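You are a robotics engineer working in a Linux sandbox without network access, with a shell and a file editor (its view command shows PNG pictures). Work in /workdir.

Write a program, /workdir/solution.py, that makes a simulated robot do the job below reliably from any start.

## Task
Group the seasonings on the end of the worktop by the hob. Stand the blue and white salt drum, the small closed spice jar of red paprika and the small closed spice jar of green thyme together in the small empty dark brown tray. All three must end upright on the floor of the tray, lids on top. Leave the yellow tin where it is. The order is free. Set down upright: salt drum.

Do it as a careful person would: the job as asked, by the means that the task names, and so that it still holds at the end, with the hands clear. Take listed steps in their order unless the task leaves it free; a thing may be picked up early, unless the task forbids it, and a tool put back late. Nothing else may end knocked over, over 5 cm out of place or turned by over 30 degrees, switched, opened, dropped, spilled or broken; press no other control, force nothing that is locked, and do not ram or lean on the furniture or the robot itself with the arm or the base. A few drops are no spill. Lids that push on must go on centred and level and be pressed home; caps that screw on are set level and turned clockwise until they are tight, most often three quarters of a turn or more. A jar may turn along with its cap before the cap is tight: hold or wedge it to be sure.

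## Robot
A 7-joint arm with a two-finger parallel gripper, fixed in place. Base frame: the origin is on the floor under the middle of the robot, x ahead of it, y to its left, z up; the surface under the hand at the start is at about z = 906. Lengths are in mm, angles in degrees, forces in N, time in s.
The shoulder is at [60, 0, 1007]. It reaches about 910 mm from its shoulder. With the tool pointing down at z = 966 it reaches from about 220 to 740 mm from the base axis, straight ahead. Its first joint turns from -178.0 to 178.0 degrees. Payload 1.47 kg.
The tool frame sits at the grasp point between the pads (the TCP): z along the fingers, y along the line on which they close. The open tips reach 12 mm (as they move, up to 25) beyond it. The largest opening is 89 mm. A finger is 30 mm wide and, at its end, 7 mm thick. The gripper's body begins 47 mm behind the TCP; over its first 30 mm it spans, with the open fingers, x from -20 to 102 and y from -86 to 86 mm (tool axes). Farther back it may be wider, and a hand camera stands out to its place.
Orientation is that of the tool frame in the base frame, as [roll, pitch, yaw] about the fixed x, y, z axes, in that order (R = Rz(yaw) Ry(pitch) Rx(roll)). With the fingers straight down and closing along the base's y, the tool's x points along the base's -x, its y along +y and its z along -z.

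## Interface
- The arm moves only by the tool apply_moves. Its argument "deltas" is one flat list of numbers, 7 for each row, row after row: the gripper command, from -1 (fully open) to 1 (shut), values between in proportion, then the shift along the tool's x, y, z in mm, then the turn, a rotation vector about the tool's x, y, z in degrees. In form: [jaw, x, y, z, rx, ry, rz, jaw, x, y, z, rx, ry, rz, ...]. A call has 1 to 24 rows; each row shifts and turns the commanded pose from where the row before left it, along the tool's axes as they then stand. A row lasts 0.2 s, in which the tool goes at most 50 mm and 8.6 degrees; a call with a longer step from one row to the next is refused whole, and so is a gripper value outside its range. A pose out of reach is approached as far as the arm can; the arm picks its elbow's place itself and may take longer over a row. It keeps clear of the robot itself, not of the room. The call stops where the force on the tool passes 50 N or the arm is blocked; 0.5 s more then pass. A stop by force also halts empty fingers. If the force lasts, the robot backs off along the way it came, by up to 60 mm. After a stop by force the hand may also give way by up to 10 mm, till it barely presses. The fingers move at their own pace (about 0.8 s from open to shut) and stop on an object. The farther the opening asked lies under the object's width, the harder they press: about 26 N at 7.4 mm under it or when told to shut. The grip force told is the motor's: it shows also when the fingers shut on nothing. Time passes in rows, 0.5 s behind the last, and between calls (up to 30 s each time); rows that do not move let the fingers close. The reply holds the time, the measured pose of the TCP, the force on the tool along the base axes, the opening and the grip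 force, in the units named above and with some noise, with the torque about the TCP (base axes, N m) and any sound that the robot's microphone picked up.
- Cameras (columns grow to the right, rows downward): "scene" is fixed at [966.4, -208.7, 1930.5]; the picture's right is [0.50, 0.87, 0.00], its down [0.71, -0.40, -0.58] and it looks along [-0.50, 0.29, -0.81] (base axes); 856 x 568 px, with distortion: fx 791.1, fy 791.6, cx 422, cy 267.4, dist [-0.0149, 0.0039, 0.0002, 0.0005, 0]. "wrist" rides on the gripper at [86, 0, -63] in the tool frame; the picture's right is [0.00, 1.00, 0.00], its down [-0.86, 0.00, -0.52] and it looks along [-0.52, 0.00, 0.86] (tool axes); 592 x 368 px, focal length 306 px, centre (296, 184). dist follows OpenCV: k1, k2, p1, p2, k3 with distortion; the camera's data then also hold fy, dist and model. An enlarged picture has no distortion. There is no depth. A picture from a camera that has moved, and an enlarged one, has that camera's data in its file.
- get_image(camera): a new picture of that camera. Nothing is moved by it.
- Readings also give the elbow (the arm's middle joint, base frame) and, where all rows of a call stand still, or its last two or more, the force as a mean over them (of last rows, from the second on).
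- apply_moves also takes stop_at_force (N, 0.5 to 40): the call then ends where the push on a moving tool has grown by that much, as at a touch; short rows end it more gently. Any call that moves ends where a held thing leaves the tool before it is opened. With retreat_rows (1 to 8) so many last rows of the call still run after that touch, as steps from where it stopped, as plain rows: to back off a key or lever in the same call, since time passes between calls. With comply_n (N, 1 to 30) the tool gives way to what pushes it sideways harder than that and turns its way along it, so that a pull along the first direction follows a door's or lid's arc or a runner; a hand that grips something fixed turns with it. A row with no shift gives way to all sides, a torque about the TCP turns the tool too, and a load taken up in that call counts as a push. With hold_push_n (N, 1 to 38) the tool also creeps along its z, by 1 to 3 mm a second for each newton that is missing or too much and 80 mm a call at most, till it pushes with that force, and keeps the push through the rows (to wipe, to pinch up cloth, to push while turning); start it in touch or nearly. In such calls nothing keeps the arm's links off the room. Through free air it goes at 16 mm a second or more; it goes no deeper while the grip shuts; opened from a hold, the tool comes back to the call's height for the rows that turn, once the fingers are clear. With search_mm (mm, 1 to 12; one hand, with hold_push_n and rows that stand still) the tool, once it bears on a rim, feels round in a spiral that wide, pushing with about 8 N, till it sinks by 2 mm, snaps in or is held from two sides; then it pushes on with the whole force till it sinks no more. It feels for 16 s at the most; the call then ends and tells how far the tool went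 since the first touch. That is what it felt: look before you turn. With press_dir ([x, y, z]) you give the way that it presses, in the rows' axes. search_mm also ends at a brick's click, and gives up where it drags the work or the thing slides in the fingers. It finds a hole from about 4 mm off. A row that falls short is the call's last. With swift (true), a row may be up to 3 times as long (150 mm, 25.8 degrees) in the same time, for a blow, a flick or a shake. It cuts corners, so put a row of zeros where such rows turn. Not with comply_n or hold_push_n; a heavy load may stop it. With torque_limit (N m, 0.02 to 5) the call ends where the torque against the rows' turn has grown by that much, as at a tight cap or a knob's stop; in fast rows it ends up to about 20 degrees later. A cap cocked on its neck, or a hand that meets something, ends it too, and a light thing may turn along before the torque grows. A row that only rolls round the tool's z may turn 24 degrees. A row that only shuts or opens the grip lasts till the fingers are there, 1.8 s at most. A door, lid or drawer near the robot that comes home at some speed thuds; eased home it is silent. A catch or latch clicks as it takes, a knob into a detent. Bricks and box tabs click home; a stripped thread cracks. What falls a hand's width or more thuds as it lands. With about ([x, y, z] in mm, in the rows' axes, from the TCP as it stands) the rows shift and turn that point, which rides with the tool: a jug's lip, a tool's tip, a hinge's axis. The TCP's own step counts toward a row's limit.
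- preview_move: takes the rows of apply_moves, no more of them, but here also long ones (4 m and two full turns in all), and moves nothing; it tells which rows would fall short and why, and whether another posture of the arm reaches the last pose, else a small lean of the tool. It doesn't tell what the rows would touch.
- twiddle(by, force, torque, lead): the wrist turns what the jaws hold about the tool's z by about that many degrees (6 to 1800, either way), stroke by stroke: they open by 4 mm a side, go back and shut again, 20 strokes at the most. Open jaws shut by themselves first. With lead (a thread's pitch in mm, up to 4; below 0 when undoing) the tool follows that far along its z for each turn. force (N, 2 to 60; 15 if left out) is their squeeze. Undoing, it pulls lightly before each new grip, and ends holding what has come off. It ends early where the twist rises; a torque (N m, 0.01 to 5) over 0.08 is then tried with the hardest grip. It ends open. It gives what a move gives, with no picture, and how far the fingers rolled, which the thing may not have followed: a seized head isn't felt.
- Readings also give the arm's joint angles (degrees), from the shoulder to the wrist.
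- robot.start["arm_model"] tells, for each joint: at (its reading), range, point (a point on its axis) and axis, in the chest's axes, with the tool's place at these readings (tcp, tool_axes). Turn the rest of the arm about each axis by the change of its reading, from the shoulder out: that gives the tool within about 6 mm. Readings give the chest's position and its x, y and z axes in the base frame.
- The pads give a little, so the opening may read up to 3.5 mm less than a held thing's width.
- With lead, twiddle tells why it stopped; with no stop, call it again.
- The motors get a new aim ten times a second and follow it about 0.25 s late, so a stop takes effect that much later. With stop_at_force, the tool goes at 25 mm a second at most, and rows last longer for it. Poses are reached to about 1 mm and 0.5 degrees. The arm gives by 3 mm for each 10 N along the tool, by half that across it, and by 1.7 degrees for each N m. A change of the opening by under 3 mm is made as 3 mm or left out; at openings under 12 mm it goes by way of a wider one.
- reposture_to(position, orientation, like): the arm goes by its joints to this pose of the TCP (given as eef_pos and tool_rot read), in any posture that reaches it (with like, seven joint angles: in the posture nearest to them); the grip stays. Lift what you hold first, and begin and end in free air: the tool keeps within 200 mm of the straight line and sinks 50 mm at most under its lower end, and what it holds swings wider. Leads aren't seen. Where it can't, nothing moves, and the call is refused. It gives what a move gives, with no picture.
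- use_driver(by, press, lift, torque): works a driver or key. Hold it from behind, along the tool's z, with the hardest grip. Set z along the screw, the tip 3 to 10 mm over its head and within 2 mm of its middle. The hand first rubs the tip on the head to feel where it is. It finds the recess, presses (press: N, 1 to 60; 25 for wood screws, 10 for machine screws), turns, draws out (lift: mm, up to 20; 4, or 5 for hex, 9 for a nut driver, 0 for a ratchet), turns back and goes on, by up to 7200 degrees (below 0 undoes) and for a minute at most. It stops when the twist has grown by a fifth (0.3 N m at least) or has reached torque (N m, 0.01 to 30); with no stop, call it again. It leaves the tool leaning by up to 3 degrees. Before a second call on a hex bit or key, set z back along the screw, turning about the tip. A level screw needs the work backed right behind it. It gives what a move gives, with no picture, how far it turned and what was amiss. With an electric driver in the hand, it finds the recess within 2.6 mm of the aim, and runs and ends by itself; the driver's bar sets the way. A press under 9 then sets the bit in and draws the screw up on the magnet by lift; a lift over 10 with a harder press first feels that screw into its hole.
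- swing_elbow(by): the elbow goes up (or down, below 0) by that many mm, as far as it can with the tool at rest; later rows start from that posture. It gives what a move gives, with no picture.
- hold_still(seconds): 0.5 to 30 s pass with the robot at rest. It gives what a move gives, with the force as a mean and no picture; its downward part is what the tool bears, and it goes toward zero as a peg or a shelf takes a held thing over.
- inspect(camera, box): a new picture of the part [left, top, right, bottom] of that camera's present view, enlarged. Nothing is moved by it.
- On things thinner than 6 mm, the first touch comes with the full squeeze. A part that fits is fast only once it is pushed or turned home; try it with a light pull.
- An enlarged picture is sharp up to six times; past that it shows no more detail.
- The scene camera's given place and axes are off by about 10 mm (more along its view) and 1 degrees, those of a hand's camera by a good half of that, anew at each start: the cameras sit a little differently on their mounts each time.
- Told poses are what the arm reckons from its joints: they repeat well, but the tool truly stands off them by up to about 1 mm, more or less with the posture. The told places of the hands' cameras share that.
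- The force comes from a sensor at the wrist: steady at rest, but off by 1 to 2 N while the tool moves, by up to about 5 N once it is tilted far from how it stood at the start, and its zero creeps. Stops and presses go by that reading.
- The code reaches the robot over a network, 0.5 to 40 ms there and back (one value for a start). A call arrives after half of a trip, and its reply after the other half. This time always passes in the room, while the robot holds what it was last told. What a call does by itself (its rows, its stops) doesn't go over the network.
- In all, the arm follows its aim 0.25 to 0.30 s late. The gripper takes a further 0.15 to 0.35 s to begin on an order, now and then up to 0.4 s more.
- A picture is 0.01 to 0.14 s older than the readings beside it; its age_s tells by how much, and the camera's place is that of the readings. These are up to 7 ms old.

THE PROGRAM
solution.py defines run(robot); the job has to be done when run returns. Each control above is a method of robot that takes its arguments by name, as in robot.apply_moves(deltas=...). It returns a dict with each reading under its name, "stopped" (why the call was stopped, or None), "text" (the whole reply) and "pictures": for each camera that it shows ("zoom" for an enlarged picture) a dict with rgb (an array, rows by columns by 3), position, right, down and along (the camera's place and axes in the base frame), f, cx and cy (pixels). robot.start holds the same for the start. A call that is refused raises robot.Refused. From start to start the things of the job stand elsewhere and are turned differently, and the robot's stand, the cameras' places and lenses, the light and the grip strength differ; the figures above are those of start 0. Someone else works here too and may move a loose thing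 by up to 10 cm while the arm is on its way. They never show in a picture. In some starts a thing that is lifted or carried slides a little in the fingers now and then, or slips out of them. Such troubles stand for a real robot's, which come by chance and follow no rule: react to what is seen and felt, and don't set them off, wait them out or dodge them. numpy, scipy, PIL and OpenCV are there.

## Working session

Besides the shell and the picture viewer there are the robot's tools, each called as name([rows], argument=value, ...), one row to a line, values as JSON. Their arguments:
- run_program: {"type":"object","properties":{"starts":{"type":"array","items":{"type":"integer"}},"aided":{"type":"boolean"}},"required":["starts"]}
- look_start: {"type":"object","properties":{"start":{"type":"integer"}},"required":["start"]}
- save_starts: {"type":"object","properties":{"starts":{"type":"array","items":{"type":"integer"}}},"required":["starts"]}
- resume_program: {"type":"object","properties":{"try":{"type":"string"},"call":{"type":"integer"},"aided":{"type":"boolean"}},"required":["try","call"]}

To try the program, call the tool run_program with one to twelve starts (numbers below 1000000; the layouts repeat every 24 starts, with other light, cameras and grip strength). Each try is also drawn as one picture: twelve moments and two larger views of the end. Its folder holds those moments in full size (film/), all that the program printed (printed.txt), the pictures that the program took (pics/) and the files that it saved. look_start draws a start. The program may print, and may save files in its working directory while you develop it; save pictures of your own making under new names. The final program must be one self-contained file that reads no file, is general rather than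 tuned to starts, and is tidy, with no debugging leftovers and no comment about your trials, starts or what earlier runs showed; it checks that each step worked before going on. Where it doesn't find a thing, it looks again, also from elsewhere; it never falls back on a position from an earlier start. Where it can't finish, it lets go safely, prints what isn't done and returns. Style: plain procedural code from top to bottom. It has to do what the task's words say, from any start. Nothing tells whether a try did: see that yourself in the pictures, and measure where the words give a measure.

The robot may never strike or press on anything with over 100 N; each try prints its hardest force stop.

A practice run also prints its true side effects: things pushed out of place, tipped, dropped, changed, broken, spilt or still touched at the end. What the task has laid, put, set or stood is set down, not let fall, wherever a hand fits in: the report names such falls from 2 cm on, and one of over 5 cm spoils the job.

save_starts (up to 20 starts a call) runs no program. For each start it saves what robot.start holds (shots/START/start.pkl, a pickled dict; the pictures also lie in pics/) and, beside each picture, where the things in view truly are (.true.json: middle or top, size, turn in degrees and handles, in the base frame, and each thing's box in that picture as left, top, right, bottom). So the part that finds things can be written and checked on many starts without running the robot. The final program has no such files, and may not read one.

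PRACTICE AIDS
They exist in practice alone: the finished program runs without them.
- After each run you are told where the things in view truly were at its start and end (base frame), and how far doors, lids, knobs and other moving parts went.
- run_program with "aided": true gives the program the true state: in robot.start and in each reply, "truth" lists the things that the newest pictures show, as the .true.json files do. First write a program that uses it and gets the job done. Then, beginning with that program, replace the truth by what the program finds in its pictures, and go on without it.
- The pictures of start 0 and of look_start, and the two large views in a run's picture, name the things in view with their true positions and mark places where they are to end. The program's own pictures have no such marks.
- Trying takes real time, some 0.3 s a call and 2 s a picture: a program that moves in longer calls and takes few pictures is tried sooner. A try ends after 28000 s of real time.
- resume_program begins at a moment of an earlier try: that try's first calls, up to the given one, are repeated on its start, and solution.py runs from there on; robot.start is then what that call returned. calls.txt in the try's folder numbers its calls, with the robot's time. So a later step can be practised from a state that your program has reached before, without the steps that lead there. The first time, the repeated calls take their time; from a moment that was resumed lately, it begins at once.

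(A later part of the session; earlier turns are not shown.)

View /workdir/tmp/a.png

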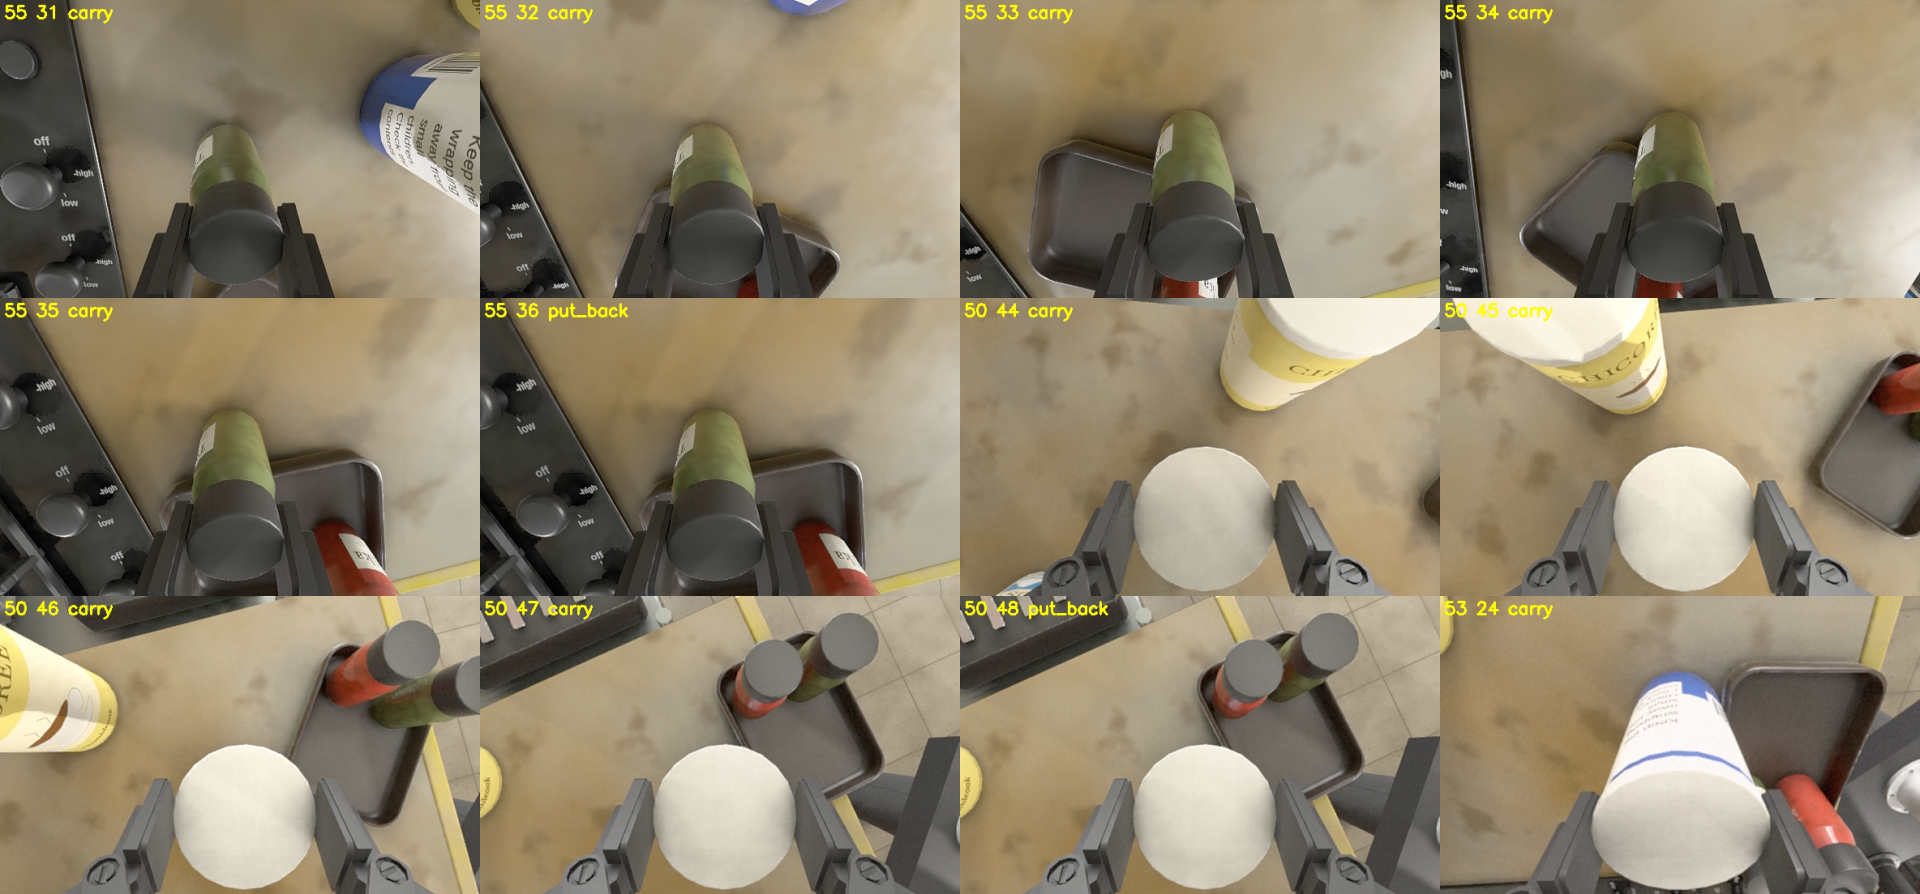

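```bash
cd /workdir && cat build.sh && wc -l parts/*.py && cat parts/a_head.py parts/b_plan.py
```

```text
#!/bin/sh
cd /workdir; cat parts/a_head.py parts/b_plan.py parts/c_move.py parts/d_see.py parts/e_task.py > solution.py
for x in "$@"; do cat parts/z_$x.py >> solution.py; done
python -c "import ast;ast.parse(open('solution.py').read())"; wc -l solution.py
  231 parts/a_head.py
  110 parts/aided.py
  334 parts/b_plan.py
   50 parts/base0.py
   88 parts/c_move.py
  413 parts/d_see.py
  275 parts/e_task.py
   25 parts/exp1.py
   12 parts/exp2.py
   43 parts/kin0.py
   46 parts/reg0.py
   52 parts/z_dev.py
 1679 total
"""Stand the salt drum, the paprika jar and the thyme jar in the small brown tray.

Lengths are in mm, angles in degrees, all in the base frame unless said otherwise.
A tool pose is [x, y, z, heading, pitch]: the fingers close along a level line, the camera is on the
heading's side, and the fingers swing from straight down toward the heading by the pitch.
A thing's pose is [x, y, z, heading, tilt]: its middle, and the lean of its lid toward the heading.
The tray and the worktop have such poses too, at the worktop's height and with no tilt.
The worktop's own axes start at the front corner of its end: u runs to the wall, v to the hob.
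"""
import itertools

import cv2
import numpy as np
from scipy.optimize import least_squares, minimize
from scipy.sparse import csr_matrix
from scipy.sparse.csgraph import dijkstra
from scipy.spatial.transform import Rotation

TOP = 900.0
SIZES = {'paprika': (20, 95), 'thyme': (20, 95), 'salt': (35, 125), 'tin': (41, 150), 'tub': (43, 62)}
WANTED = ('paprika', 'thyme', 'salt')
JARS = ('paprika', 'thyme')
CAP_RADIUS, CAP_HEIGHT = 17.6, 19.0
TRAY_HALF = np.array([75.0, 55.0])
TRAY_WALL, TRAY_FLOOR, TRAY_HEIGHT, TRAY_CORNER = 3.0, 4.0, 25.0, 18.0

# For each thing: the height of its lower part, the colours above that and the colours below.
COLOURS = {
    'salt': (32, {'white': 1, 'blue': 1}, {'blue': 1, 'white': 0.2}),
    'tin': (135, {'white': 1}, {'yellow': 1, 'white': 0.3}),
    'tub': (54, {'white': 1}, {'white': 1}),
    'paprika': (66, {'grey': 1}, {'red': 1, 'white': 0.3}),
    'thyme': (66, {'grey': 1}, {'green': 1, 'white': 0.3}),
    'tray': (0, {'dark': 1}, {'any': 1, 'dark': -0.8}),
}
# Bands under the lid that show how deep a thing is held: its colour, and (from, to, whether it is there).
LID_MARKS = {
    'salt': ('blue', [(108, 113.5, 0), (113.5, 117.5, 1), (117.5, 123, 0)]),
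    'paprika': ('dark', [(68, 76.5, 0), (76.5, 84, 1)]),
    'thyme': ('dark', [(68, 76.5, 0), (76.5, 84, 1)]),
}
ENOUGH_EDGE = 18
WORKTOP_TINT = np.array([0.14, 0.32, 4.7])

# The fixed room as boxes (u, v, z from and to), with a margin.
ROOM = np.array([
    [[0, 900], [0, 2000], [0, TOP - 3]],        # worktop
    [[30, 540], [369, 950], [0, 907]],          # hob
    [[82, 445], [383, 430], [0, 936]],          # knobs
    [[45, 520], [440, 950], [0, 955]],          # pan supports
    [[90, 230], [445, 615], [0, 1150]],         # coffee pot
    [[664, 900], [-900, 2000], [0, 2500]],      # wall
    [[330, 900], [-235, 200], [1400, 2500]],    # wall cupboard
    [[205, 900], [200, 2000], [1550, 2500]],    # headroom over the hob
    [[355, 900], [-900, -115], [0, 2500]],      # things that stand and hang beyond the end
], float)

# Zones (u, v from and to) that tell the worktop from above, with weights for tan, dark and thin yellow.
WORKTOP_ZONES = [
    ((20, 670, 0, 370), (1, -0.2, 0)),          # the free end
    ((30, 540, 370, 950), (-1, 0.6, 0)),        # hob
    ((540, 670, 370, 950), (0.5, -0.5, 0)),     # behind the hob
    ((0, 20, 0, 380), (0, 0, 40)),              # strip on the front edge
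    ((-110, 0, -110, 950), (-1, 0, -2)),        # in front
    ((0, 670, -110, 0), (-1, 0, -2)),           # beyond the end
    ((670, 770, -110, 950), (-0.7, -0.3, 0)),   # wall
]
WORKTOP_EDGES = np.array([
    [[30, -1, 0], [650, -1, 0]], [[0, 10, 0], [0, 600, 0]], [[670, 10, 0], [670, 600, 0]],
    [[40, 370, 5], [530, 370, 5]], [[31, 380, 5], [31, 600, 5]],
], float)

SHOULDER = np.array([60.0, 0.0, 1007.0])
UPPER_ARM, FOREARM, WRIST_OFFSET, HAND_LENGTH = 297.6, 351.2, 76.0, 247.0
FULL_OPENING = 89.0
CAMERA_PLACE = np.array([86.0, 0.0, -63.0])
CAMERA_AXES = np.array([[0, 1, 0], [-0.855, 0, -0.518], [-0.518, 0, 0.855]]).T
MOUNT_SPREAD = np.array([5, 5, 9, 0.5, 0.5, 0.5])
UP = np.array([0.0, 0.0, 1.0])
CARRY_HEIGHT = 42.0
SAFE_LEVEL = TOP + 195
APPROACH = 85.0
WIDE_GAP, NARROW_GAP = 16.0, 8.0


class Trouble(Exception):
    """A step did not work out."""


# ---------------------------------------------------------------- geometry

def unit(v):
    return v / np.maximum(np.linalg.norm(v, axis=-1, keepdims=True), 1e-9)


def dot(a, b):
    return np.einsum('...i,...i->...', a, b)


def wrap(angle):
    return (angle + 180.0) % 360.0 - 180.0


def ramp(x, zero, one):
    return np.clip((x - zero) / (one - zero), 0, 1)


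def grid(*ranges):
    return np.stack(np.meshgrid(*ranges, indexing='ij'), -1).reshape(-1, len(ranges)).astype(float)


def in_parts(rows, size):
    return np.array_split(rows, len(rows) // size + 1)


def turned(xy, angle):
    c, s = np.cos(np.radians(angle)), np.sin(np.radians(angle))
    return np.stack([c * xy[..., 0] - s * xy[..., 1], s * xy[..., 0] + c * xy[..., 1]], -1)


def to_frame(frame, points):
    return turned(points[..., :2] - frame[..., :2], -frame[..., 3])


def from_frame(frame, points):
    return turned(points[..., :2], frame[..., 3]) + frame[..., :2]


def tool_axes(pose):
    """Rotation matrices whose columns are the tool's x, y and z."""
    h, p = np.radians(pose[..., 3]), np.radians(pose[..., 4])
    x = np.stack([np.cos(p) * np.cos(h), np.cos(p) * np.sin(h), np.sin(p)], -1)
    z = np.stack([np.sin(p) * np.cos(h), np.sin(p) * np.sin(h), -np.cos(p)], -1)
    return np.stack([x, np.cross(z, x), z], -1)


def lid_direction(pose):
    h, t = np.radians(pose[..., 3]), np.radians(pose[..., 4])
    return np.stack([np.sin(t) * np.cos(h), np.sin(t) * np.sin(h), np.cos(t)], -1)


def body_axes(pose):
    """Rotation matrices whose columns are a thing's own x, y and z; z points to its lid."""
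    z = lid_direction(pose)
    y = tool_axes(pose)[..., 1] * -1
    return np.stack([np.cross(y, z), y, z], -1)


def placed(pose, local):
    """Base coordinates of points (M, 3) that are given in a thing's own axes."""
    return pose[..., None, :3] + local @ np.swapaxes(body_axes(pose), -1, -2)


def shifted(pose, by):
    out = np.array(pose, float)
    out[..., :3] += by
    return out


def backed_off(pose, distance):
    return shifted(pose, -distance * tool_axes(pose)[..., 2])


def bearing(points):
    return np.degrees(np.arctan2(points[..., 1] - SHOULDER[1], points[..., 0] - SHOULDER[0]))


def unwound(pose):
    """The same pose, with its heading within half a turn of the arm's own bearing."""
    out = np.array(pose, float)
    out[..., 3] = bearing(out) + wrap(out[..., 3] - bearing(out))
    return out


def held_pose(tool, grip):
    """Pose of a held thing. A grip is its middle in the tool frame and the pitch that sets it upright."""
    middle = tool[..., :3] + np.einsum('...ij,...j->...i', tool_axes(tool), grip[..., :3])
    return np.concatenate([middle, tool[..., 3:4], grip[..., 3:] - tool[..., 4:]], -1)


def holding_pose(middle, heading, pitch, grip):
    """Tool pose that has a held thing's middle at the given place."""
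    pose = np.zeros(np.shape(heading) + (5,))
    pose[..., 3], pose[..., 4] = heading, pitch
    pose[..., :3] = middle - np.einsum('...ij,...j->...i', tool_axes(pose), grip[..., :3])
    return unwound(pose)


def box_distance(excess):
    """Signed distance to a box, from how far a point lies beyond each pair of its faces."""
    return np.linalg.norm(np.maximum(excess, 0), axis=-1) + np.minimum(excess.max(-1), 0)


def thing_distance(name, pose, points):
    radius, height = SIZES[name]
    d = points - pose[..., :3]
    along = dot(d, lid_direction(pose))
    across = np.sqrt(np.maximum(dot(d, d) - along ** 2, 0))
    return box_distance(np.stack([across - radius, np.abs(along) - height / 2], -1))


def half_height(name, pose):
    """How far a thing's lowest point lies under its middle."""
    radius, height = SIZES[name]
    tilt = np.radians(pose[..., 4])
    return np.abs(np.cos(tilt)) * height / 2 + np.abs(np.sin(tilt)) * radius


def is_upright(pose):
    return abs(pose[4]) < 8


def thing_surface(name):
    """Points on the side of a thing, in its own axes."""
    radius, height = SIZES[name]
    angle, level = grid(np.arange(0, 360, 22.5), [-0.5, -0.2, 0.15, 0.5]).T
    return np.c_[turned(np.array([radius, 0.0]), angle), level * height]


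def rim_distance(local):
    """Signed distance to the tray's outer edge, in the tray's own frame."""
    return box_distance(np.abs(local) - TRAY_HALF + TRAY_CORNER) - TRAY_CORNER


def floor_level(world, points):
    """Height of the worktop or of the tray's floor under the points."""
    if world['tray'] is None:
        return np.full(points.shape[:-1], TOP)
    return TOP + TRAY_FLOOR * (rim_distance(to_frame(world['tray'], points)) < 0)


# ---------------------------------------------------------------- the arm and what it may touch

def arm_posture(poses):
    """Elbow, wrist, forearm direction and reachability of tool poses, with the elbow up."""
    axes = tool_axes(poses)
    x, z = axes[..., 0], axes[..., 2]
    hub = poses[..., :3] - HAND_LENGTH * z
    fore = unit(poses[..., :3] - SHOULDER) * [1, 1, 0]
    wrist = hub
    for _ in range(8):
        side = unit(fore - dot(fore, z)[..., None] * z)
        before, wrist = wrist, hub - WRIST_OFFSET * side
        span = np.linalg.norm(wrist - SHOULDER, axis=-1)
        out = unit((wrist - SHOULDER) * [1, 1, 0])
        rise = np.arcsin((wrist[..., 2] - SHOULDER[2]) / span) + np.arccos(
            np.clip((UPPER_ARM ** 2 + span ** 2 - FOREARM ** 2) / (2 * UPPER_ARM * span), -1, 1))
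        elbow = SHOULDER + UPPER_ARM * (np.cos(rise)[..., None] * out + np.sin(rise)[..., None] * UP)
        slope = np.arctan2((wrist - elbow)[..., 2], dot(wrist - elbow, out)) - np.radians(12.75)
        fore = np.cos(slope)[..., None] * out + np.sin(slope)[..., None] * UP
    bend = np.degrees(np.arccos(np.clip(dot(fore, z), -1, 1)))
    roll = np.degrees(np.arccos(np.clip(dot(side, x), -1, 1)))
    twist = dot(unit(np.cross(fore, z)), np.cross(UP, out))
    fine = (span < 630) & (dot(wrist - SHOULDER, out) > 170) & (bend > 25) & (bend < 160)
    fine &= (roll < 160) & (twist > 0.1) & (np.linalg.norm(wrist - before, axis=-1) < 3)
    return elbow, wrist, fore, fine


def finger_reach(opening):
    """How far the finger tips stand beyond the TCP; they swing on links of 55 mm."""
    return np.sqrt(55.0 ** 2 - (opening / 2 - 9) ** 2) - 30


def hand_balls(opening):
    """Balls [x, y, z, radius] in the tool frame that cover the hand: the pads, and all the rest."""
    tip, half = finger_reach(opening), opening / 2
    pads = [(x * (15.5 - r), s * (half + r), tip - back, r)
            for s in (-1, 1) for x in (-1, 0, 1) for back, r in ((3, 4), (11, 4), (22, 7), (33, 7))]
    rest = [(86, 0, -65, 22), (62, 0, -98, 12), (-45, 0, -105, 27), (0, 0, -86, 22),
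            (0, 0, -160, 46), (0, 0, -200, 46), (0, 0, -242, 52)]
    for s in (-1, 1):
        rest += [(x, s * (half + 12), tip - 45, 10) for x in (-6, 6)]
        rest += [(0, s * (half + 25), tip - 60, 14), (0, s * (half + 28), tip - 80, 15),
                 (0, s * (half / 2 + 16), tip / 2 - 61, 10), (0, s * 32, -86, 22),
                 (0, s * 22, -118, 34), (0, s * 50, -168, 16)]
    return np.array(pads, float), np.array(rest, float)


def free_space(world, points, skip=None):
    """Distance from points to the room, the tray's wall and all things but the one skipped."""
    local = np.concatenate([to_frame(world['worktop'], points), points[..., 2:]], -1)
    gap = np.full(points.shape[:-1], np.inf)
    for box in ROOM:
        gap = np.minimum(gap, box_distance(np.abs(local - box.mean(1)) - np.ptp(box, axis=1) / 2))
    for name, pose in world['things'].items():
        if name != skip:
            gap = np.minimum(gap, thing_distance(name, pose, points))
    if world['tray'] is not None:
        wall = np.abs(rim_distance(to_frame(world['tray'], points)) + TRAY_WALL / 2) - TRAY_WALL / 2
        gap = np.minimum(gap, box_distance(np.stack([wall, points[..., 2] - TOP - TRAY_HEIGHT], -1)))
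    return gap


def clearance(world, poses, opening, skip=None, grip=None):
    """Least gap round the arm (and the skipped thing, if it is held); -99 where out of reach."""
    elbow, wrist, fore, fine = arm_posture(poses)
    gap = np.full(len(poses), -99.0)
    poses, elbow, wrist, fore = poses[fine], elbow[fine], wrist[fine], fore[fine]
    balls = np.vstack(hand_balls(opening))
    hand = poses[:, None, :3] + balls[:, :3] @ tool_axes(poses).transpose(0, 2, 1)
    hinge = unit(np.cross(fore, tool_axes(poses)[..., 2]))
    arm = [wrist + 40 * hinge, wrist - 40 * hinge] + [wrist + (elbow - wrist) * k for k in (0.25, 0.5, 0.75)]
    points = np.concatenate([hand, np.stack(arm, 1)], 1)
    radii = np.r_[balls[:, 3], 52, 52, 75, 75, 75]
    if grip is not None:
        load = placed(held_pose(poses, grip), thing_surface(skip))
        points, radii = np.concatenate([points, load], 1), np.r_[radii, np.ones(load.shape[1])]
    gap[fine] = (free_space(world, points, skip) - radii).min(1)
    return gap


def pose_distance(a, b):
    return np.hypot(np.linalg.norm((b - a)[..., :3], axis=-1), 1.5 * np.linalg.norm((b - a)[..., 3:], axis=-1))


def pose_lattice(start, goal, levels):
    """Poses all round the way from start to goal, and the pairs of them that are neighbours."""
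    x, y = (np.union1d(np.arange(min(a, b) - 137, max(a, b) + 150, 25), [a, b]) for a, b in zip(start[:2], goal[:2]))
    z = np.union1d([start[2], goal[2]], max(start[2], goal[2]) + np.array(levels))
    shares = np.linspace(0, 1, int(np.abs(goal[3:] - start[3:]).max() / 35) + 2)
    nodes = grid(x, y, z, shares)
    index = np.arange(len(nodes)).reshape(len(x), len(y), len(z), len(shares))
    pairs = [(index.take(range(count - 1), axis).ravel(), index.take(range(1, count), axis).ravel())
             for axis, count in enumerate(index.shape)]
    return np.c_[nodes[:, :3], start[3:] + nodes[:, 3:] * (goal[3:] - start[3:])], np.hstack(pairs)


def find_route(world, start, goal, opening, skip=None, grip=None):
    """A short, clear chain of straight moves from start to goal, or None. Loads stay low and over the worktop."""
    ends = np.array([start, goal])
    end_gaps = np.maximum(clearance(world, ends, opening, skip, grip), -5)

    def tolls(poses):
        """What a millimetre costs at each pose. Near its ends a route may be as narrow as it is there."""
        away = np.linalg.norm(poses[:, None, :3] - ends[:, :3], axis=-1)
        gaps = np.concatenate([clearance(world, part, opening, skip, grip) for part in in_parts(poses, 300)])
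        costs = 1 + 4 * ramp(gaps, WIDE_GAP, NARROW_GAP)
        if grip is not None:
            costs += np.maximum(poses[:, 2] - ends[:, 2].max(), 0) / 8
            costs += 10 * ramp(to_frame(world['worktop'], poses).min(1), 50, 15)
        need = np.minimum(NARROW_GAP, (end_gaps - 1 + 0.12 * away).min(1))
        return np.where((gaps > need) | (away[:, 0] < 1), costs, np.inf)

    def leg_cost(a, b):
        return tolls(np.linspace(a, b, int(pose_distance(a, b) / 8) + 2)).mean() * (pose_distance(a, b) + 1e-3)

    def straighten(path):
        """Cut the corners of a path wherever that costs no more; None if a step of it is blocked."""
        steps = [leg_cost(a, b) for a, b in zip(path, path[1:])]
        route, i = [], 0
        while i < len(steps):
            i = next((j for j in range(len(steps), i, -1) if leg_cost(path[i], path[j]) < sum(steps[i:j]) + 15), None)
            if i is None:
                return None
            route.append(path[i])
        return route

    if leg_cost(start, goal) < 1.3 * pose_distance(start, goal) + 150:
        return [goal]
    for levels in ([0], [0, 40, 80, 130, 180]):
        nodes, (a, b) = pose_lattice(start, goal, levels)
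        costs = tolls(nodes)
        first, last = (pose_distance(nodes, end).argmin() for end in ends)
        for _ in range(4):
            weights = (costs[a] + costs[b]) / 2 * (pose_distance(nodes[a], nodes[b]) + 1e-3)
            totals, onward = dijkstra(csr_matrix((weights, (a, b)), (len(nodes),) * 2), False, last, True)
            if np.isinf(totals[first]):
                break
            path = [first]
            while path[-1] != last:
                path.append(onward[path[-1]])
            route = straighten([start, *nodes[path[1:-1]], goal])
            if route:
                return route
            costs[path[1:-1]] *= 3
    return None


def overhead(world, pose):
    """The pose lifted over the tallest thing, as far as there is room for the open hand."""
    poses = np.linspace(shifted(pose, max(SAFE_LEVEL - pose[2], 0) * UP), pose, 8)
    roomy = clearance(world, poses, FULL_OPENING) > WIDE_GAP
    return poses[roomy.argmax()] if roomy.any() else pose


# ---------------------------------------------------------------- planning a transfer

def stands_in_tray(world, name):
    if world['tray'] is None or name not in world['things'] or not is_upright(world['things'][name]):
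        return False
    return -rim_distance(to_frame(world['tray'], world['things'][name])) - TRAY_WALL > SIZES[name][0] - 3


def tray_layouts(world, fixed):
    """The best layouts (least gap, {name: xy}) for the other things in the tray, round those that are fixed."""
    stay = {name: to_frame(world['tray'], world['things'][name]) for name in fixed}
    free = [name for name in WANTED if name not in stay]

    def gaps(x):
        spots = {**stay, **dict(zip(free, x.reshape(-1, 2)))}
        out = [-rim_distance(spots[name]) - TRAY_WALL - SIZES[name][0] for name in free]
        out += [np.linalg.norm(spots[a] - spots[b]) - SIZES[a][0] - SIZES[b][0]
                for a, b in itertools.combinations(WANTED, 2) if a in free or b in free]
        return np.array(out)

    layouts = []
    for end, side in itertools.product((-1, 1), (-1, 1)):
        usual = {'salt': (-26 * end, 0), 'paprika': (42 * end, 24 * side), 'thyme': (42 * end, -24 * side)}
        x0 = np.array([usual[name] for name in free], float).ravel()
        x = minimize(lambda x: np.logaddexp.reduce(-gaps(x) / 2.5) + 2e-4 * np.sum((x - x0) ** 2), x0).x
        layouts.append((gaps(x).min(), dict(zip(free, from_frame(world['tray'], x.reshape(-1, 2))))))
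    best = max(gap for gap, _ in layouts)
    return [layout for layout in layouts if layout[0] > best - 1]


def well_placed(world):
    """As many of the things that stand in the tray as leave room for the rest."""
    standing = [name for name in WANTED if stands_in_tray(world, name)]
    for count in range(len(standing), 0, -1):
        for names in itertools.combinations(standing, count):
            if count == len(WANTED) or tray_layouts(world, names)[0][0] > 4:
                return list(names)
    return []


def tray_spots(world, name):
    """Places [x, y, z, cost] in the tray for a thing's middle; the best leave the rest a short way to theirs."""
    spots = []
    for _, layout in tray_layouts(world, [other for other in world['placed'] if other != name]):
        cost = sum((0.06 if other in JARS else 0.4) * np.linalg.norm(xy - world['things'][other][:2])
                   for other, xy in layout.items() if other != name and other in world['things'])
        spots.append(np.r_[layout[name], TOP + TRAY_FLOOR + SIZES[name][1] / 2, cost])
    spots = np.array(sorted(spots, key=lambda spot: spot[3]))
    spots[:, 3] -= spots[0, 3]
    return spots[np.sort(np.unique(np.round(spots[:, :2] / 3), axis=0, return_index=True)[1])]


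def worktop_spots(world, name, least_way=0):
    """Free places [x, y, z, cost] on the worktop for a thing's middle; the best are near and roomy."""
    radius, height = SIZES[name]
    spots = placed(world['worktop'], grid(np.arange(60, 480, 20), np.arange(55, 310, 20), [height / 2]))
    room = np.min([rim_distance(to_frame(world['tray'], spots)) - radius + 8] + [
        thing_distance(other, pose, spots * [1, 1, 0] + (TOP + 22) * UP) - radius
        for other, pose in world['things'].items() if other != name], axis=0)
    way = np.linalg.norm((spots - world['things'][name][:3])[:, :2], axis=1)
    spots = np.c_[spots, 0.02 * way + 0.08 * np.maximum(50 - room, 0)][(room > 22) & (way >= least_way)]
    return spots[np.argsort(spots[:, 3])[:24:3]]


def jaw_opening(name, play):
    return min(2 * (SIZES[name][0] + play), FULL_OPENING)


def gap_cost(gap):
    return np.where(gap > 2.5, 60 * np.exp(-gap / 5.0), np.inf)


def approach_gap(world, name, poses, opening):
    """Least gap while the open hand slides along its fingers to or from the given poses."""
    return np.min([clearance(world, backed_off(poses, back), opening, name)
                   for back in np.linspace(0, APPROACH, 6)], axis=0)


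def raised(name, poses, grip):
    """The poses lifted till the held thing's lowest point is at carrying height."""
    thing = held_pose(poses, grip)
    return shifted(poses, np.maximum(TOP + CARRY_HEIGHT - thing[..., 2] + half_height(name, thing), 0)[..., None] * UP)


def set_down_options(world, name, grip, spots):
    """Tool poses that stand the held thing on one of the spots, and their costs."""
    options = grid(np.arange(len(spots)), np.arange(0, 360, 10))
    middles, costs = np.hsplit(spots[options[:, 0].astype(int)], [3])
    poses = holding_pose(middles, options[:, 1], grip[3], grip)
    gap = np.minimum(approach_gap(world, name, poses, jaw_opening(name, 7)),
                     clearance(world, raised(name, poses, grip), jaw_opening(name, 0), name, grip))
    for other, pose in world['things'].items():
        if other != name:
            gap[thing_distance(other, pose, middles * [1, 1, 0] + (TOP + 24) * UP) < SIZES[name][0] + 2] = -99
    return poses, gap_cost(gap) + costs[:, 0]


def grasp_options(world, name, grip):
    """Tool poses that take the thing with the given grip, and their costs; those that failed before cost more."""
    thing = world['things'][name]
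    if is_upright(thing):
        headings, pitches = np.arange(0.0, 360, 10), grip[3]
    else:
        headings, pitches = thing[3] + np.array([0, 180]), grip[3] + np.array([-1, 1]) * thing[4]
    poses = holding_pose(thing[:3], headings, pitches, grip)
    gap = np.min([approach_gap(world, name, poses, jaw_opening(name, 11)),
                  clearance(world, poses, jaw_opening(name, 0), name),
                  clearance(world, raised(name, poses, grip), jaw_opening(name, 0), name, grip)], axis=0)
    costs = gap_cost(gap)
    for failed in world['failed']:
        costs += 3 * (np.abs(poses - failed).max(1) < 25)
    return poses, costs


def possible_grips(name, upright):
    """Grips near the lid with their costs, the best first: deep and straight ones."""
    grips = []
    for pitch, depth, aside in grid(np.r_[-52:-11:10, 0, 12:73:10], (40, 30, 21, 12), (0,) if upright else (0, 8)):
        down = np.array([-np.sin(np.radians(pitch)), 0, np.cos(np.radians(pitch))])
        across = np.array([down[2], 0, -down[0]]) * np.sign(pitch)
        grip = np.r_[(SIZES[name][1] / 2 - depth) * down + aside * across, pitch]
        rest = hand_balls(jaw_opening(name, 0))[1]
        balls = rest[:, :3] @ tool_axes(np.zeros(5)).T
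        if (thing_distance(name, held_pose(np.zeros(5), grip), balls) - rest[:, 3]).min() > 1:
            grips.append((0.12 * abs(pitch) + 0.4 * (40 - depth) + 0.5 * aside, grip))
    return sorted(grips, key=lambda grip: grip[0])


def plan_transfer(world, name, spots):
    """The best grasp, grip and set-down pose that take a thing to one of the spots, or None."""
    best, dead_ends = None, 0
    for cost, grip in possible_grips(name, is_upright(world['things'][name])):
        if not len(spots) or dead_ends > 3 or (best and cost + 2 > best['cost']):
            break
        grasps, grasp_costs = grasp_options(world, name, grip)
        if np.isinf(grasp_costs).all():
            continue
        places, place_costs = set_down_options(world, name, grip, spots)
        total = cost + grasp_costs[:, None] + place_costs + 0.02 * np.abs(grasps[:, None, 3] - places[:, 3])
        total += 0.01 * np.abs(grasps[:, None, 3] - world['pose'][3])
        total += 0.01 * np.linalg.norm(grasps[:, None, :2] - places[:, :2], axis=-1)
        i, j = np.unravel_index(total.argmin(), total.shape)
        if total[i, j] < (best['cost'] if best else np.inf):
            start, goal = raised(name, grasps[i], grip), raised(name, places[j], grip)
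            route = find_route(world, start, goal, jaw_opening(name, 0), name, grip)
            dead_ends += route is None
            if route:
                cost = total[i, j] + 0.1 * (max(pose[2] for pose in route) - max(start[2], goal[2]))
                if not best or cost < best['cost']:
                    best = {'name': name, 'cost': cost, 'grip': grip, 'grasp': grasps[i], 'place': places[j]}
    return best


def best_set_down(world, spots, near):
    """The best set-down pose for the thing as it is held now, close to a pose that was planned."""
    if len(spots):
        poses, costs = set_down_options(world, world['held'], world['grip'], spots)
        costs += 0.04 * pose_distance(poses, near)
        if np.isfinite(costs.min()):
            return poses[costs.argmin()]
    raise Trouble(f"there is no room to set the {world['held']} down")


def choose_transfer(world):
    """The next transfer, or None. What has fallen is stood up first, and what is in the way is put aside."""
    things = world['things']
    todo = [name for name in WANTED if name in things and name not in world['placed']]
    fallen = [name for name in todo if not is_upright(things[name])]
    standing = [name for name in todo if name not in fallen]
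    movable = [name for name in standing + world['placed'] if todo and world['put aside'].count(name) < 2]
    movable.sort(key=lambda name: (world['put aside'].count(name), np.linalg.norm((things[name] - things[(fallen + todo)[0]])[:2])))
    up, into, aside = ([(name, aim) for name in names] for aim, names in (('up', fallen), ('tray', standing), ('aside', movable)))
    for name, aim in up + aside + into if fallen else into + aside:
        spots = tray_spots(world, name) if aim == 'tray' else worktop_spots(world, name, 80 * (aim == 'aside'))
        plan = plan_transfer(world, name, spots)
        if plan:
            return {**plan, 'aim': aim}
    return None
```

```bash
cd /workdir && cat parts/c_move.py parts/e_task.py
```

```text
# ---------------------------------------------------------------- moving

def take_reading(world, reply):
    """Note the measured state of the arm."""
    axes = Rotation.from_euler('xyz', reply['tool_rot'], degrees=True).as_matrix()
    heading = np.degrees(np.arctan2(axes[0, 1], -axes[1, 1]))
    heading = world['pose'][3] + wrap(heading - world['pose'][3])
    pitch = np.degrees(np.arctan2(axes[2, 0], -axes[2, 2]))
    world.update(pose=np.r_[reply['eef_pos'], heading, pitch], axes=axes, reading=reply)


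def run_rows(robot, world, poses, **guard):
    """Send the tool through the poses, one in each row; returns why it stopped, or None."""
    place, axes = world['pose'][:3], world['axes']
    rows = []
    for pose in poses:
        turn = Rotation.from_matrix(axes.T @ tool_axes(pose)).as_rotvec(degrees=True)
        rows += [world['jaw'], *(axes.T @ (pose[:3] - place)), *turn]
        place, axes = pose[:3], tool_axes(pose)
    reply = robot.apply_moves(deltas=[float(value) for value in rows], **guard)
    world['pose'] = np.array(poses[-1])
    take_reading(world, reply)
    return reply['stopped']


def move(robot, world, goal, step=28.0, **guard):
    """Move in a straight line with a soft start and end, and check the arrival."""
    start = world['pose']
    count = max(np.linalg.norm(goal[:3] - start[:3]) / step, np.linalg.norm(goal[3:] - start[3:]) / 5)
    stops = np.linspace(start, goal, int(count / 21) + 2)
    rows = int(count / (len(stops) - 1)) + 2
    share = np.linspace(0, 1, rows + 1)[1:, None]
    for a, b in zip(stops, stops[1:]):
        stopped = run_rows(robot, world, [*(a + (b - a) * share ** 2 * (3 - 2 * share)), b], **guard)
        if stopped:
            raise Trouble(f'a move was stopped: {stopped}')
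    miss = world['pose'] - goal
    if np.linalg.norm(miss[:3]) > 10 or np.abs(miss[3:]).max() > 4:
        raise Trouble('a move fell short')


def settle(robot, world, goal):
    """Take out what is left of the error in the tool's place."""
    if np.linalg.norm(world['pose'][:3] - goal[:3]) > 0.9:
        move(robot, world, goal, 10.0)


def set_jaws(robot, world, opening):
    world['jaw'] = float(np.clip(1 - 2 * opening / FULL_OPENING, -1, 1))
    take_reading(world, robot.apply_moves(deltas=[world['jaw'], 0, 0, 0, 0, 0, 0]))


def raise_elbow(robot, world):
    """Bring the elbow back on top, where the plans expect it."""
    sunk = arm_posture(world['pose'])[0][2] - world['reading']['elbow'][2]
    if sunk > 10:
        take_reading(world, robot.swing_elbow(by=float(sunk)))


def route_to(world, goal):
    route = find_route(world, world['pose'], goal, world['reading']['width'], world['held'], world['grip'])
    if route is None:
        raise Trouble('there is no clear way for the hand')
    return route


def travel(robot, world, goal, **guard):
    """Take the hand to a pose along a clear route."""
    for pose in route_to(world, goal):
        if np.abs(pose - world['pose']).max() > 1.5:
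            move(robot, world, pose, 14.0 if world['held'] or guard else 30.0, **guard)
            raise_elbow(robot, world)


def rise_from_start(robot, world):
    """Lift the hand over everything on the worktop and bring the wrist away from its limit."""
    pose = world['pose'].copy()
    pose[2] = max(pose[2], TOP + 325)
    move(robot, world, pose)
    spin = wrap(pose[3] - bearing(pose) + world['reading']['joint angles'][6]) - world['reading']['joint angles'][6]
    world['pose'][3] = bearing(pose) + spin
    out = pose[:2] - SHOULDER[:2]
    pose[:2] = SHOULDER[:2] + unit(out) * np.clip(np.linalg.norm(out), 300, 480)
    pose[3] = bearing(pose) + np.clip(spin, -140, 140)
    move(robot, world, pose)
    raise_elbow(robot, world)


# ---------------------------------------------------------------- looking round

def look(robot, world):
    """A new view from the wrist camera."""
    view = make_view(robot.get_image(camera='wrist')['pictures']['wrist'])
    view.update(pose=world['pose'].copy(), fingers=finger_hulls(world), mount=world['mount'])
    sort_colours(view, worktop_tint([view]) if world['tint'] is None else world['tint'])
    return view


def find_room(robot, world):
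    """Find the worktop's frame, turning the raised hand to look round while it is in doubt."""
    scene = make_view(robot.get_image(camera='scene')['pictures']['scene'])
    sort_colours(scene, worktop_tint([scene]))
    views = [scene, look(robot, world)]
    rise_from_start(robot, world)
    frame, lead = find_worktop(views)
    side = 1 if world['pose'][3] > bearing(world['pose']) else -1
    for spin in (140, 70, 0, -70, -140):
        if lead > 6:
            break
        move(robot, world, np.r_[world['pose'][:3], bearing(world['pose']) + side * spin, 0])
        views.append(look(robot, world))
        frame, lead = find_worktop(views)
    if lead < 2:
        raise Trouble('the worktop is not in sight')
    world['worktop'] = frame


def next_view(world, views):
    """A roomy pose from which the wrist camera sees most of what the views have not seen from that side."""
    spots = placed(world['worktop'], grid(np.arange(20, 620, 40), np.arange(20, 360, 40), (10, 110)))
    poses = grid(np.arange(60, 420, 60), (40, 120, 200, 280), (TOP + 250, TOP + 320), np.arange(-150, 151, 30), (0, 20, 40))
    poses[:, :2] = from_frame(world['worktop'], poses)
    poses[:, 3] += bearing(poses)
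    poses = poses[clearance(world, poses, FULL_OPENING) > 55]

    def sight(poses):
        """Which spots are in the picture and clear of the fingers, and the directions in which they lie."""
        axes = tool_axes(poses)
        rays = unit(spots - (poses[:, :3] + axes @ CAMERA_PLACE)[:, None])
        x, y, depth = np.moveaxis(rays @ axes @ CAMERA_AXES, -1, 0)
        framed = (np.abs(x) < 0.88 * depth) & (np.abs(y) < 0.52 * depth)
        return framed & ((y < 0.18 * depth) | (np.abs(x) < 0.35 * depth)), rays

    shown, rays = sight(poses)
    news, turn = np.ones(shown.shape), np.ones(len(poses))
    for view in views:
        shown_before, rays_before = sight(view['pose'][None])
        news = np.minimum(news, np.where(shown_before, 0.7 * ramp(np.linalg.norm(rays - rays_before, axis=-1), 0, 0.6), 1))
        turn = np.minimum(turn, ramp(np.abs(wrap(poses[:, 3] - view['pose'][3])), -60, 70))
    gain = (shown * news).mean(1) * turn - 0.0004 * np.abs(poses[:, 3] - world['pose'][3])
    return poses[gain.argmax()]


def survey(robot, world):
    """Find the tray and the things from several sides, with more views while one of them is missing."""
    if world['worktop'] is None:
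        find_room(robot, world)
    travel(robot, world, overhead(world, world['pose']))
    set_jaws(robot, world, FULL_OPENING)
    views = []
    for count in (4, 6, 9):
        while len(views) < count:
            travel(robot, world, next_view(world, views))
            views.append(look(robot, world))
        if not world['calibrated']:
            calibrate(world, views[-6:])
        if not locate_all(world, views[-6:]):
            break
    if world['tray'] is None:
        raise Trouble('the tray is not in sight')
    world.update(calibrated=True, placed=well_placed(world))


# ---------------------------------------------------------------- taking and setting down

def reach_for(robot, world, plan):
    """Bring the open fingers round a thing, looking on the way; False if the plan no longer holds."""
    name = plan['name']
    hover = backed_off(plan['grasp'], APPROACH)
    travel(robot, world, overhead(world, world['pose']))
    set_jaws(robot, world, jaw_opening(name, 11))
    travel(robot, world, overhead(world, hover))
    if review(world, look(robot, world), []):
        return False
    travel(robot, world, hover, stop_at_force=8)
    if review(world, look(robot, world), [name]):
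        return False
    grasp = holding_pose(world['things'][name][:3], *plan['grasp'][3:], plan['grip'])
    settle(robot, world, backed_off(grasp, APPROACH))
    move(robot, world, grasp, 12.0, stop_at_force=6)
    settle(robot, world, grasp)
    if review(world, look(robot, world), [name]):
        move(robot, world, hover, 12.0)
        return False
    return True


def holds(world):
    """Whether the opening is that of the thing that should be in the fingers."""
    return world['held'] is not None and -7 < world['reading']['width'] - 2 * SIZES[world['held']][0] < 4


def take_hold(robot, world, plan):
    name = plan['name']
    middle = world['axes'].T @ (world['things'][name][:3] - world['pose'][:3])
    world.update(held=name, grip=np.r_[middle[0], 0, middle[2], plan['grip'][3]])
    set_jaws(robot, world, 2 * SIZES[name][0] - 15)
    if not holds(world):
        raise Trouble(f'the fingers did not close on the {name}')


def follow_load(world, view):
    """Note where the held thing is, and return how far it has slid since the last look."""
    slide = measure_slide(world, view)
    if slide > 3:
        world['grip'][:3] -= slide * world['axes'].T @ lid_direction(held_pose(world['pose'], world['grip']))
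    world['things'][world['held']] = held_pose(world['pose'], world['grip'])
    return slide if slide > 3 else 0


def carry(robot, world, plan):
    """Take the held thing to above its place, low and in short stages; returns the pose that sets it down."""
    name, place, route, slid = plan['name'], plan['place'], None, 0
    focus = ['tray', *world['placed']] if plan['aim'] == 'tray' else []

    def spots():
        return tray_spots(world, name) if focus else np.r_[held_pose(plan['place'], plan['grip'])[:3], 0][None]

    move(robot, world, raised(name, world['pose'], world['grip']), 10.0)
    for _ in range(25):
        view = look(robot, world)
        slide = follow_load(world, view)
        slid += slide
        if slid > 15 or not holds(world):
            raise Trouble(f'the {name} has slipped in the fingers')
        if review(world, view, focus if route == [] else []) or slide or route is None:
            place = best_set_down(world, spots(), place)
            route = route_to(world, raised(name, place, world['grip']))
        elif not route:
            return best_set_down(world, spots(), place)
        stages = int(pose_distance(world['pose'], route[0]) / 130) + 1
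        move(robot, world, world['pose'] + (route[0] - world['pose']) / stages, 14.0)
        raise_elbow(robot, world)
        route = route if stages > 1 else route[1:]
    raise Trouble(f'the {name} did not arrive over its place')


def lower(robot, world, place):
    """Lower the held thing till it is borne; returns how far above the given pose that was."""
    above = np.r_[place[:2], world['pose'][2], place[3:]]
    if pose_distance(world['pose'], above) > 1:
        move(robot, world, above, 10.0)
    height = world['pose'][2] - place[2]
    for _ in range(6):
        levels = np.r_[np.arange(height - 3, 9, -3), np.arange(min(9, height - 1), min(-10, height - 5), -1.5)]
        stopped = run_rows(robot, world, [shifted(place, level * UP) for level in levels[:24]], stop_at_force=3)
        before, height = height, world['pose'][2] - place[2]
        if stopped and (height < 3 or before - height < 2.5) or not holds(world):
            return height
        if height < -9:
            break
    raise Trouble(f"the {world['held']} did not touch down")


def release(robot, world):
    """Open the fingers and draw them off along their length."""
    name = world['held']
    pose = held_pose(world['pose'], world['grip'])
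    pose[2] = floor_level(world, pose) + half_height(name, pose)
    world['things'][name] = pose * [1, 1, 1, 0, 0] if is_upright(pose) else pose
    world.update(held=None, grip=None)
    set_jaws(robot, world, max(jaw_opening(name, 7), world['reading']['width'] + 8))
    move(robot, world, backed_off(world['pose'], APPROACH), 12.0, stop_at_force=10)


def transfer(robot, world, plan):
    """Take one thing to its place and check that it stands there."""
    name = plan['name']
    if not reach_for(robot, world, plan):
        return
    take_hold(robot, world, plan)
    world['put aside'] += [name] * (plan['aim'] == 'aside')
    world['placed'] = [other for other in world['placed'] if other != name]
    height = lower(robot, world, carry(robot, world, plan))
    if height > 12:
        raise Trouble(f'the {name} touched down too early')
    release(robot, world)
    review(world, look(robot, world), [name])
    if plan['aim'] == 'tray' and not stands_in_tray(world, name):
        raise Trouble(f'the {name} does not stand in the tray')


def over_firm_ground(world):
    """Whether the held thing would stand on the bare worktop or the tray's floor if it were lowered."""
    name = world['held']
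    pose, radius = world['things'][name], SIZES[name][0]
    u, v = to_frame(world['worktop'], pose)
    foot = np.r_[pose[:2], TOP + 22]
    return (min(u, v, 365 - v) > 12 and not -radius - 3 < rim_distance(to_frame(world['tray'], pose)) < radius - 3
            and all(thing_distance(other, at, foot) > radius - 3 for other, at in world['things'].items() if other != name))


def put_back(robot, world):
    """Set the held thing down where it is, or else on the nearest firm ground."""
    name = world['held']
    follow_load(world, look(robot, world))
    pose = world['things'][name]
    if over_firm_ground(world):
        place = shifted(world['pose'], (floor_level(world, pose) + half_height(name, pose) - pose[2]) * UP)
    else:
        place = best_set_down(world, worktop_spots(world, name), world['pose'])
        travel(robot, world, raised(name, world['pose'], world['grip']))
        travel(robot, world, raised(name, place, world['grip']))
    lower(robot, world, place)


def let_go(robot, world):
    """After trouble: set down what is still held, and take the open hand up out of the way."""
    def attempt(step, *arguments, **guard):
        try:
            step(robot, world, *arguments, **guard)
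        except (Trouble, robot.Refused) as trouble:
            print(f'While letting go: {trouble}.')

    take_reading(world, robot.hold_still(seconds=1.0))
    if holds(world):
        attempt(put_back)
    if world['held']:
        attempt(release)
    elif world['pose'][2] < TOP + 140:
        attempt(move, backed_off(world['pose'], APPROACH), 12.0, stop_at_force=10)
    if world['worktop'] is not None:
        attempt(move, overhead(world, world['pose']), 12.0, stop_at_force=10)


# ---------------------------------------------------------------- the job

def fill_tray(robot, world):
    """Make the transfers that are left; returns whether there was any to try."""
    for count in range(12):
        world['placed'] = well_placed(world)
        plan = choose_transfer(world)
        if plan is None:
            return count > 0
        try:
            transfer(robot, world, plan)
        except (Trouble, robot.Refused):
            world['failed'].append(plan['grasp'])
            raise
    return True


def run(robot):
    world = {'pose': np.zeros(5), 'jaw': -1.0, 'held': None, 'grip': None,
             'worktop': None, 'tray': None, 'things': {}, 'placed': [],
             'mount': np.zeros(6), 'tint': None, 'calibrated': False,
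             'failed': [], 'doubts': [], 'put aside': []}
    take_reading(world, robot.start)
    idle = 0
    for _ in range(12):
        try:
            survey(robot, world)
            if len(world['placed']) == len(WANTED):
                print('The salt drum, the paprika jar and the thyme jar stand in the tray.')
                return
            idle = 0 if fill_tray(robot, world) else idle + 1
        except (Trouble, robot.Refused) as trouble:
            print(f'Letting go and looking again: {trouble}.')
            let_go(robot, world)
        if idle == 2:
            break
    left = [name for name in WANTED if not stands_in_tray(world, name)]
    print(f"Not done: not seen standing in the tray: {', '.join(left)}." if left else 'Not done: the last check.')
```

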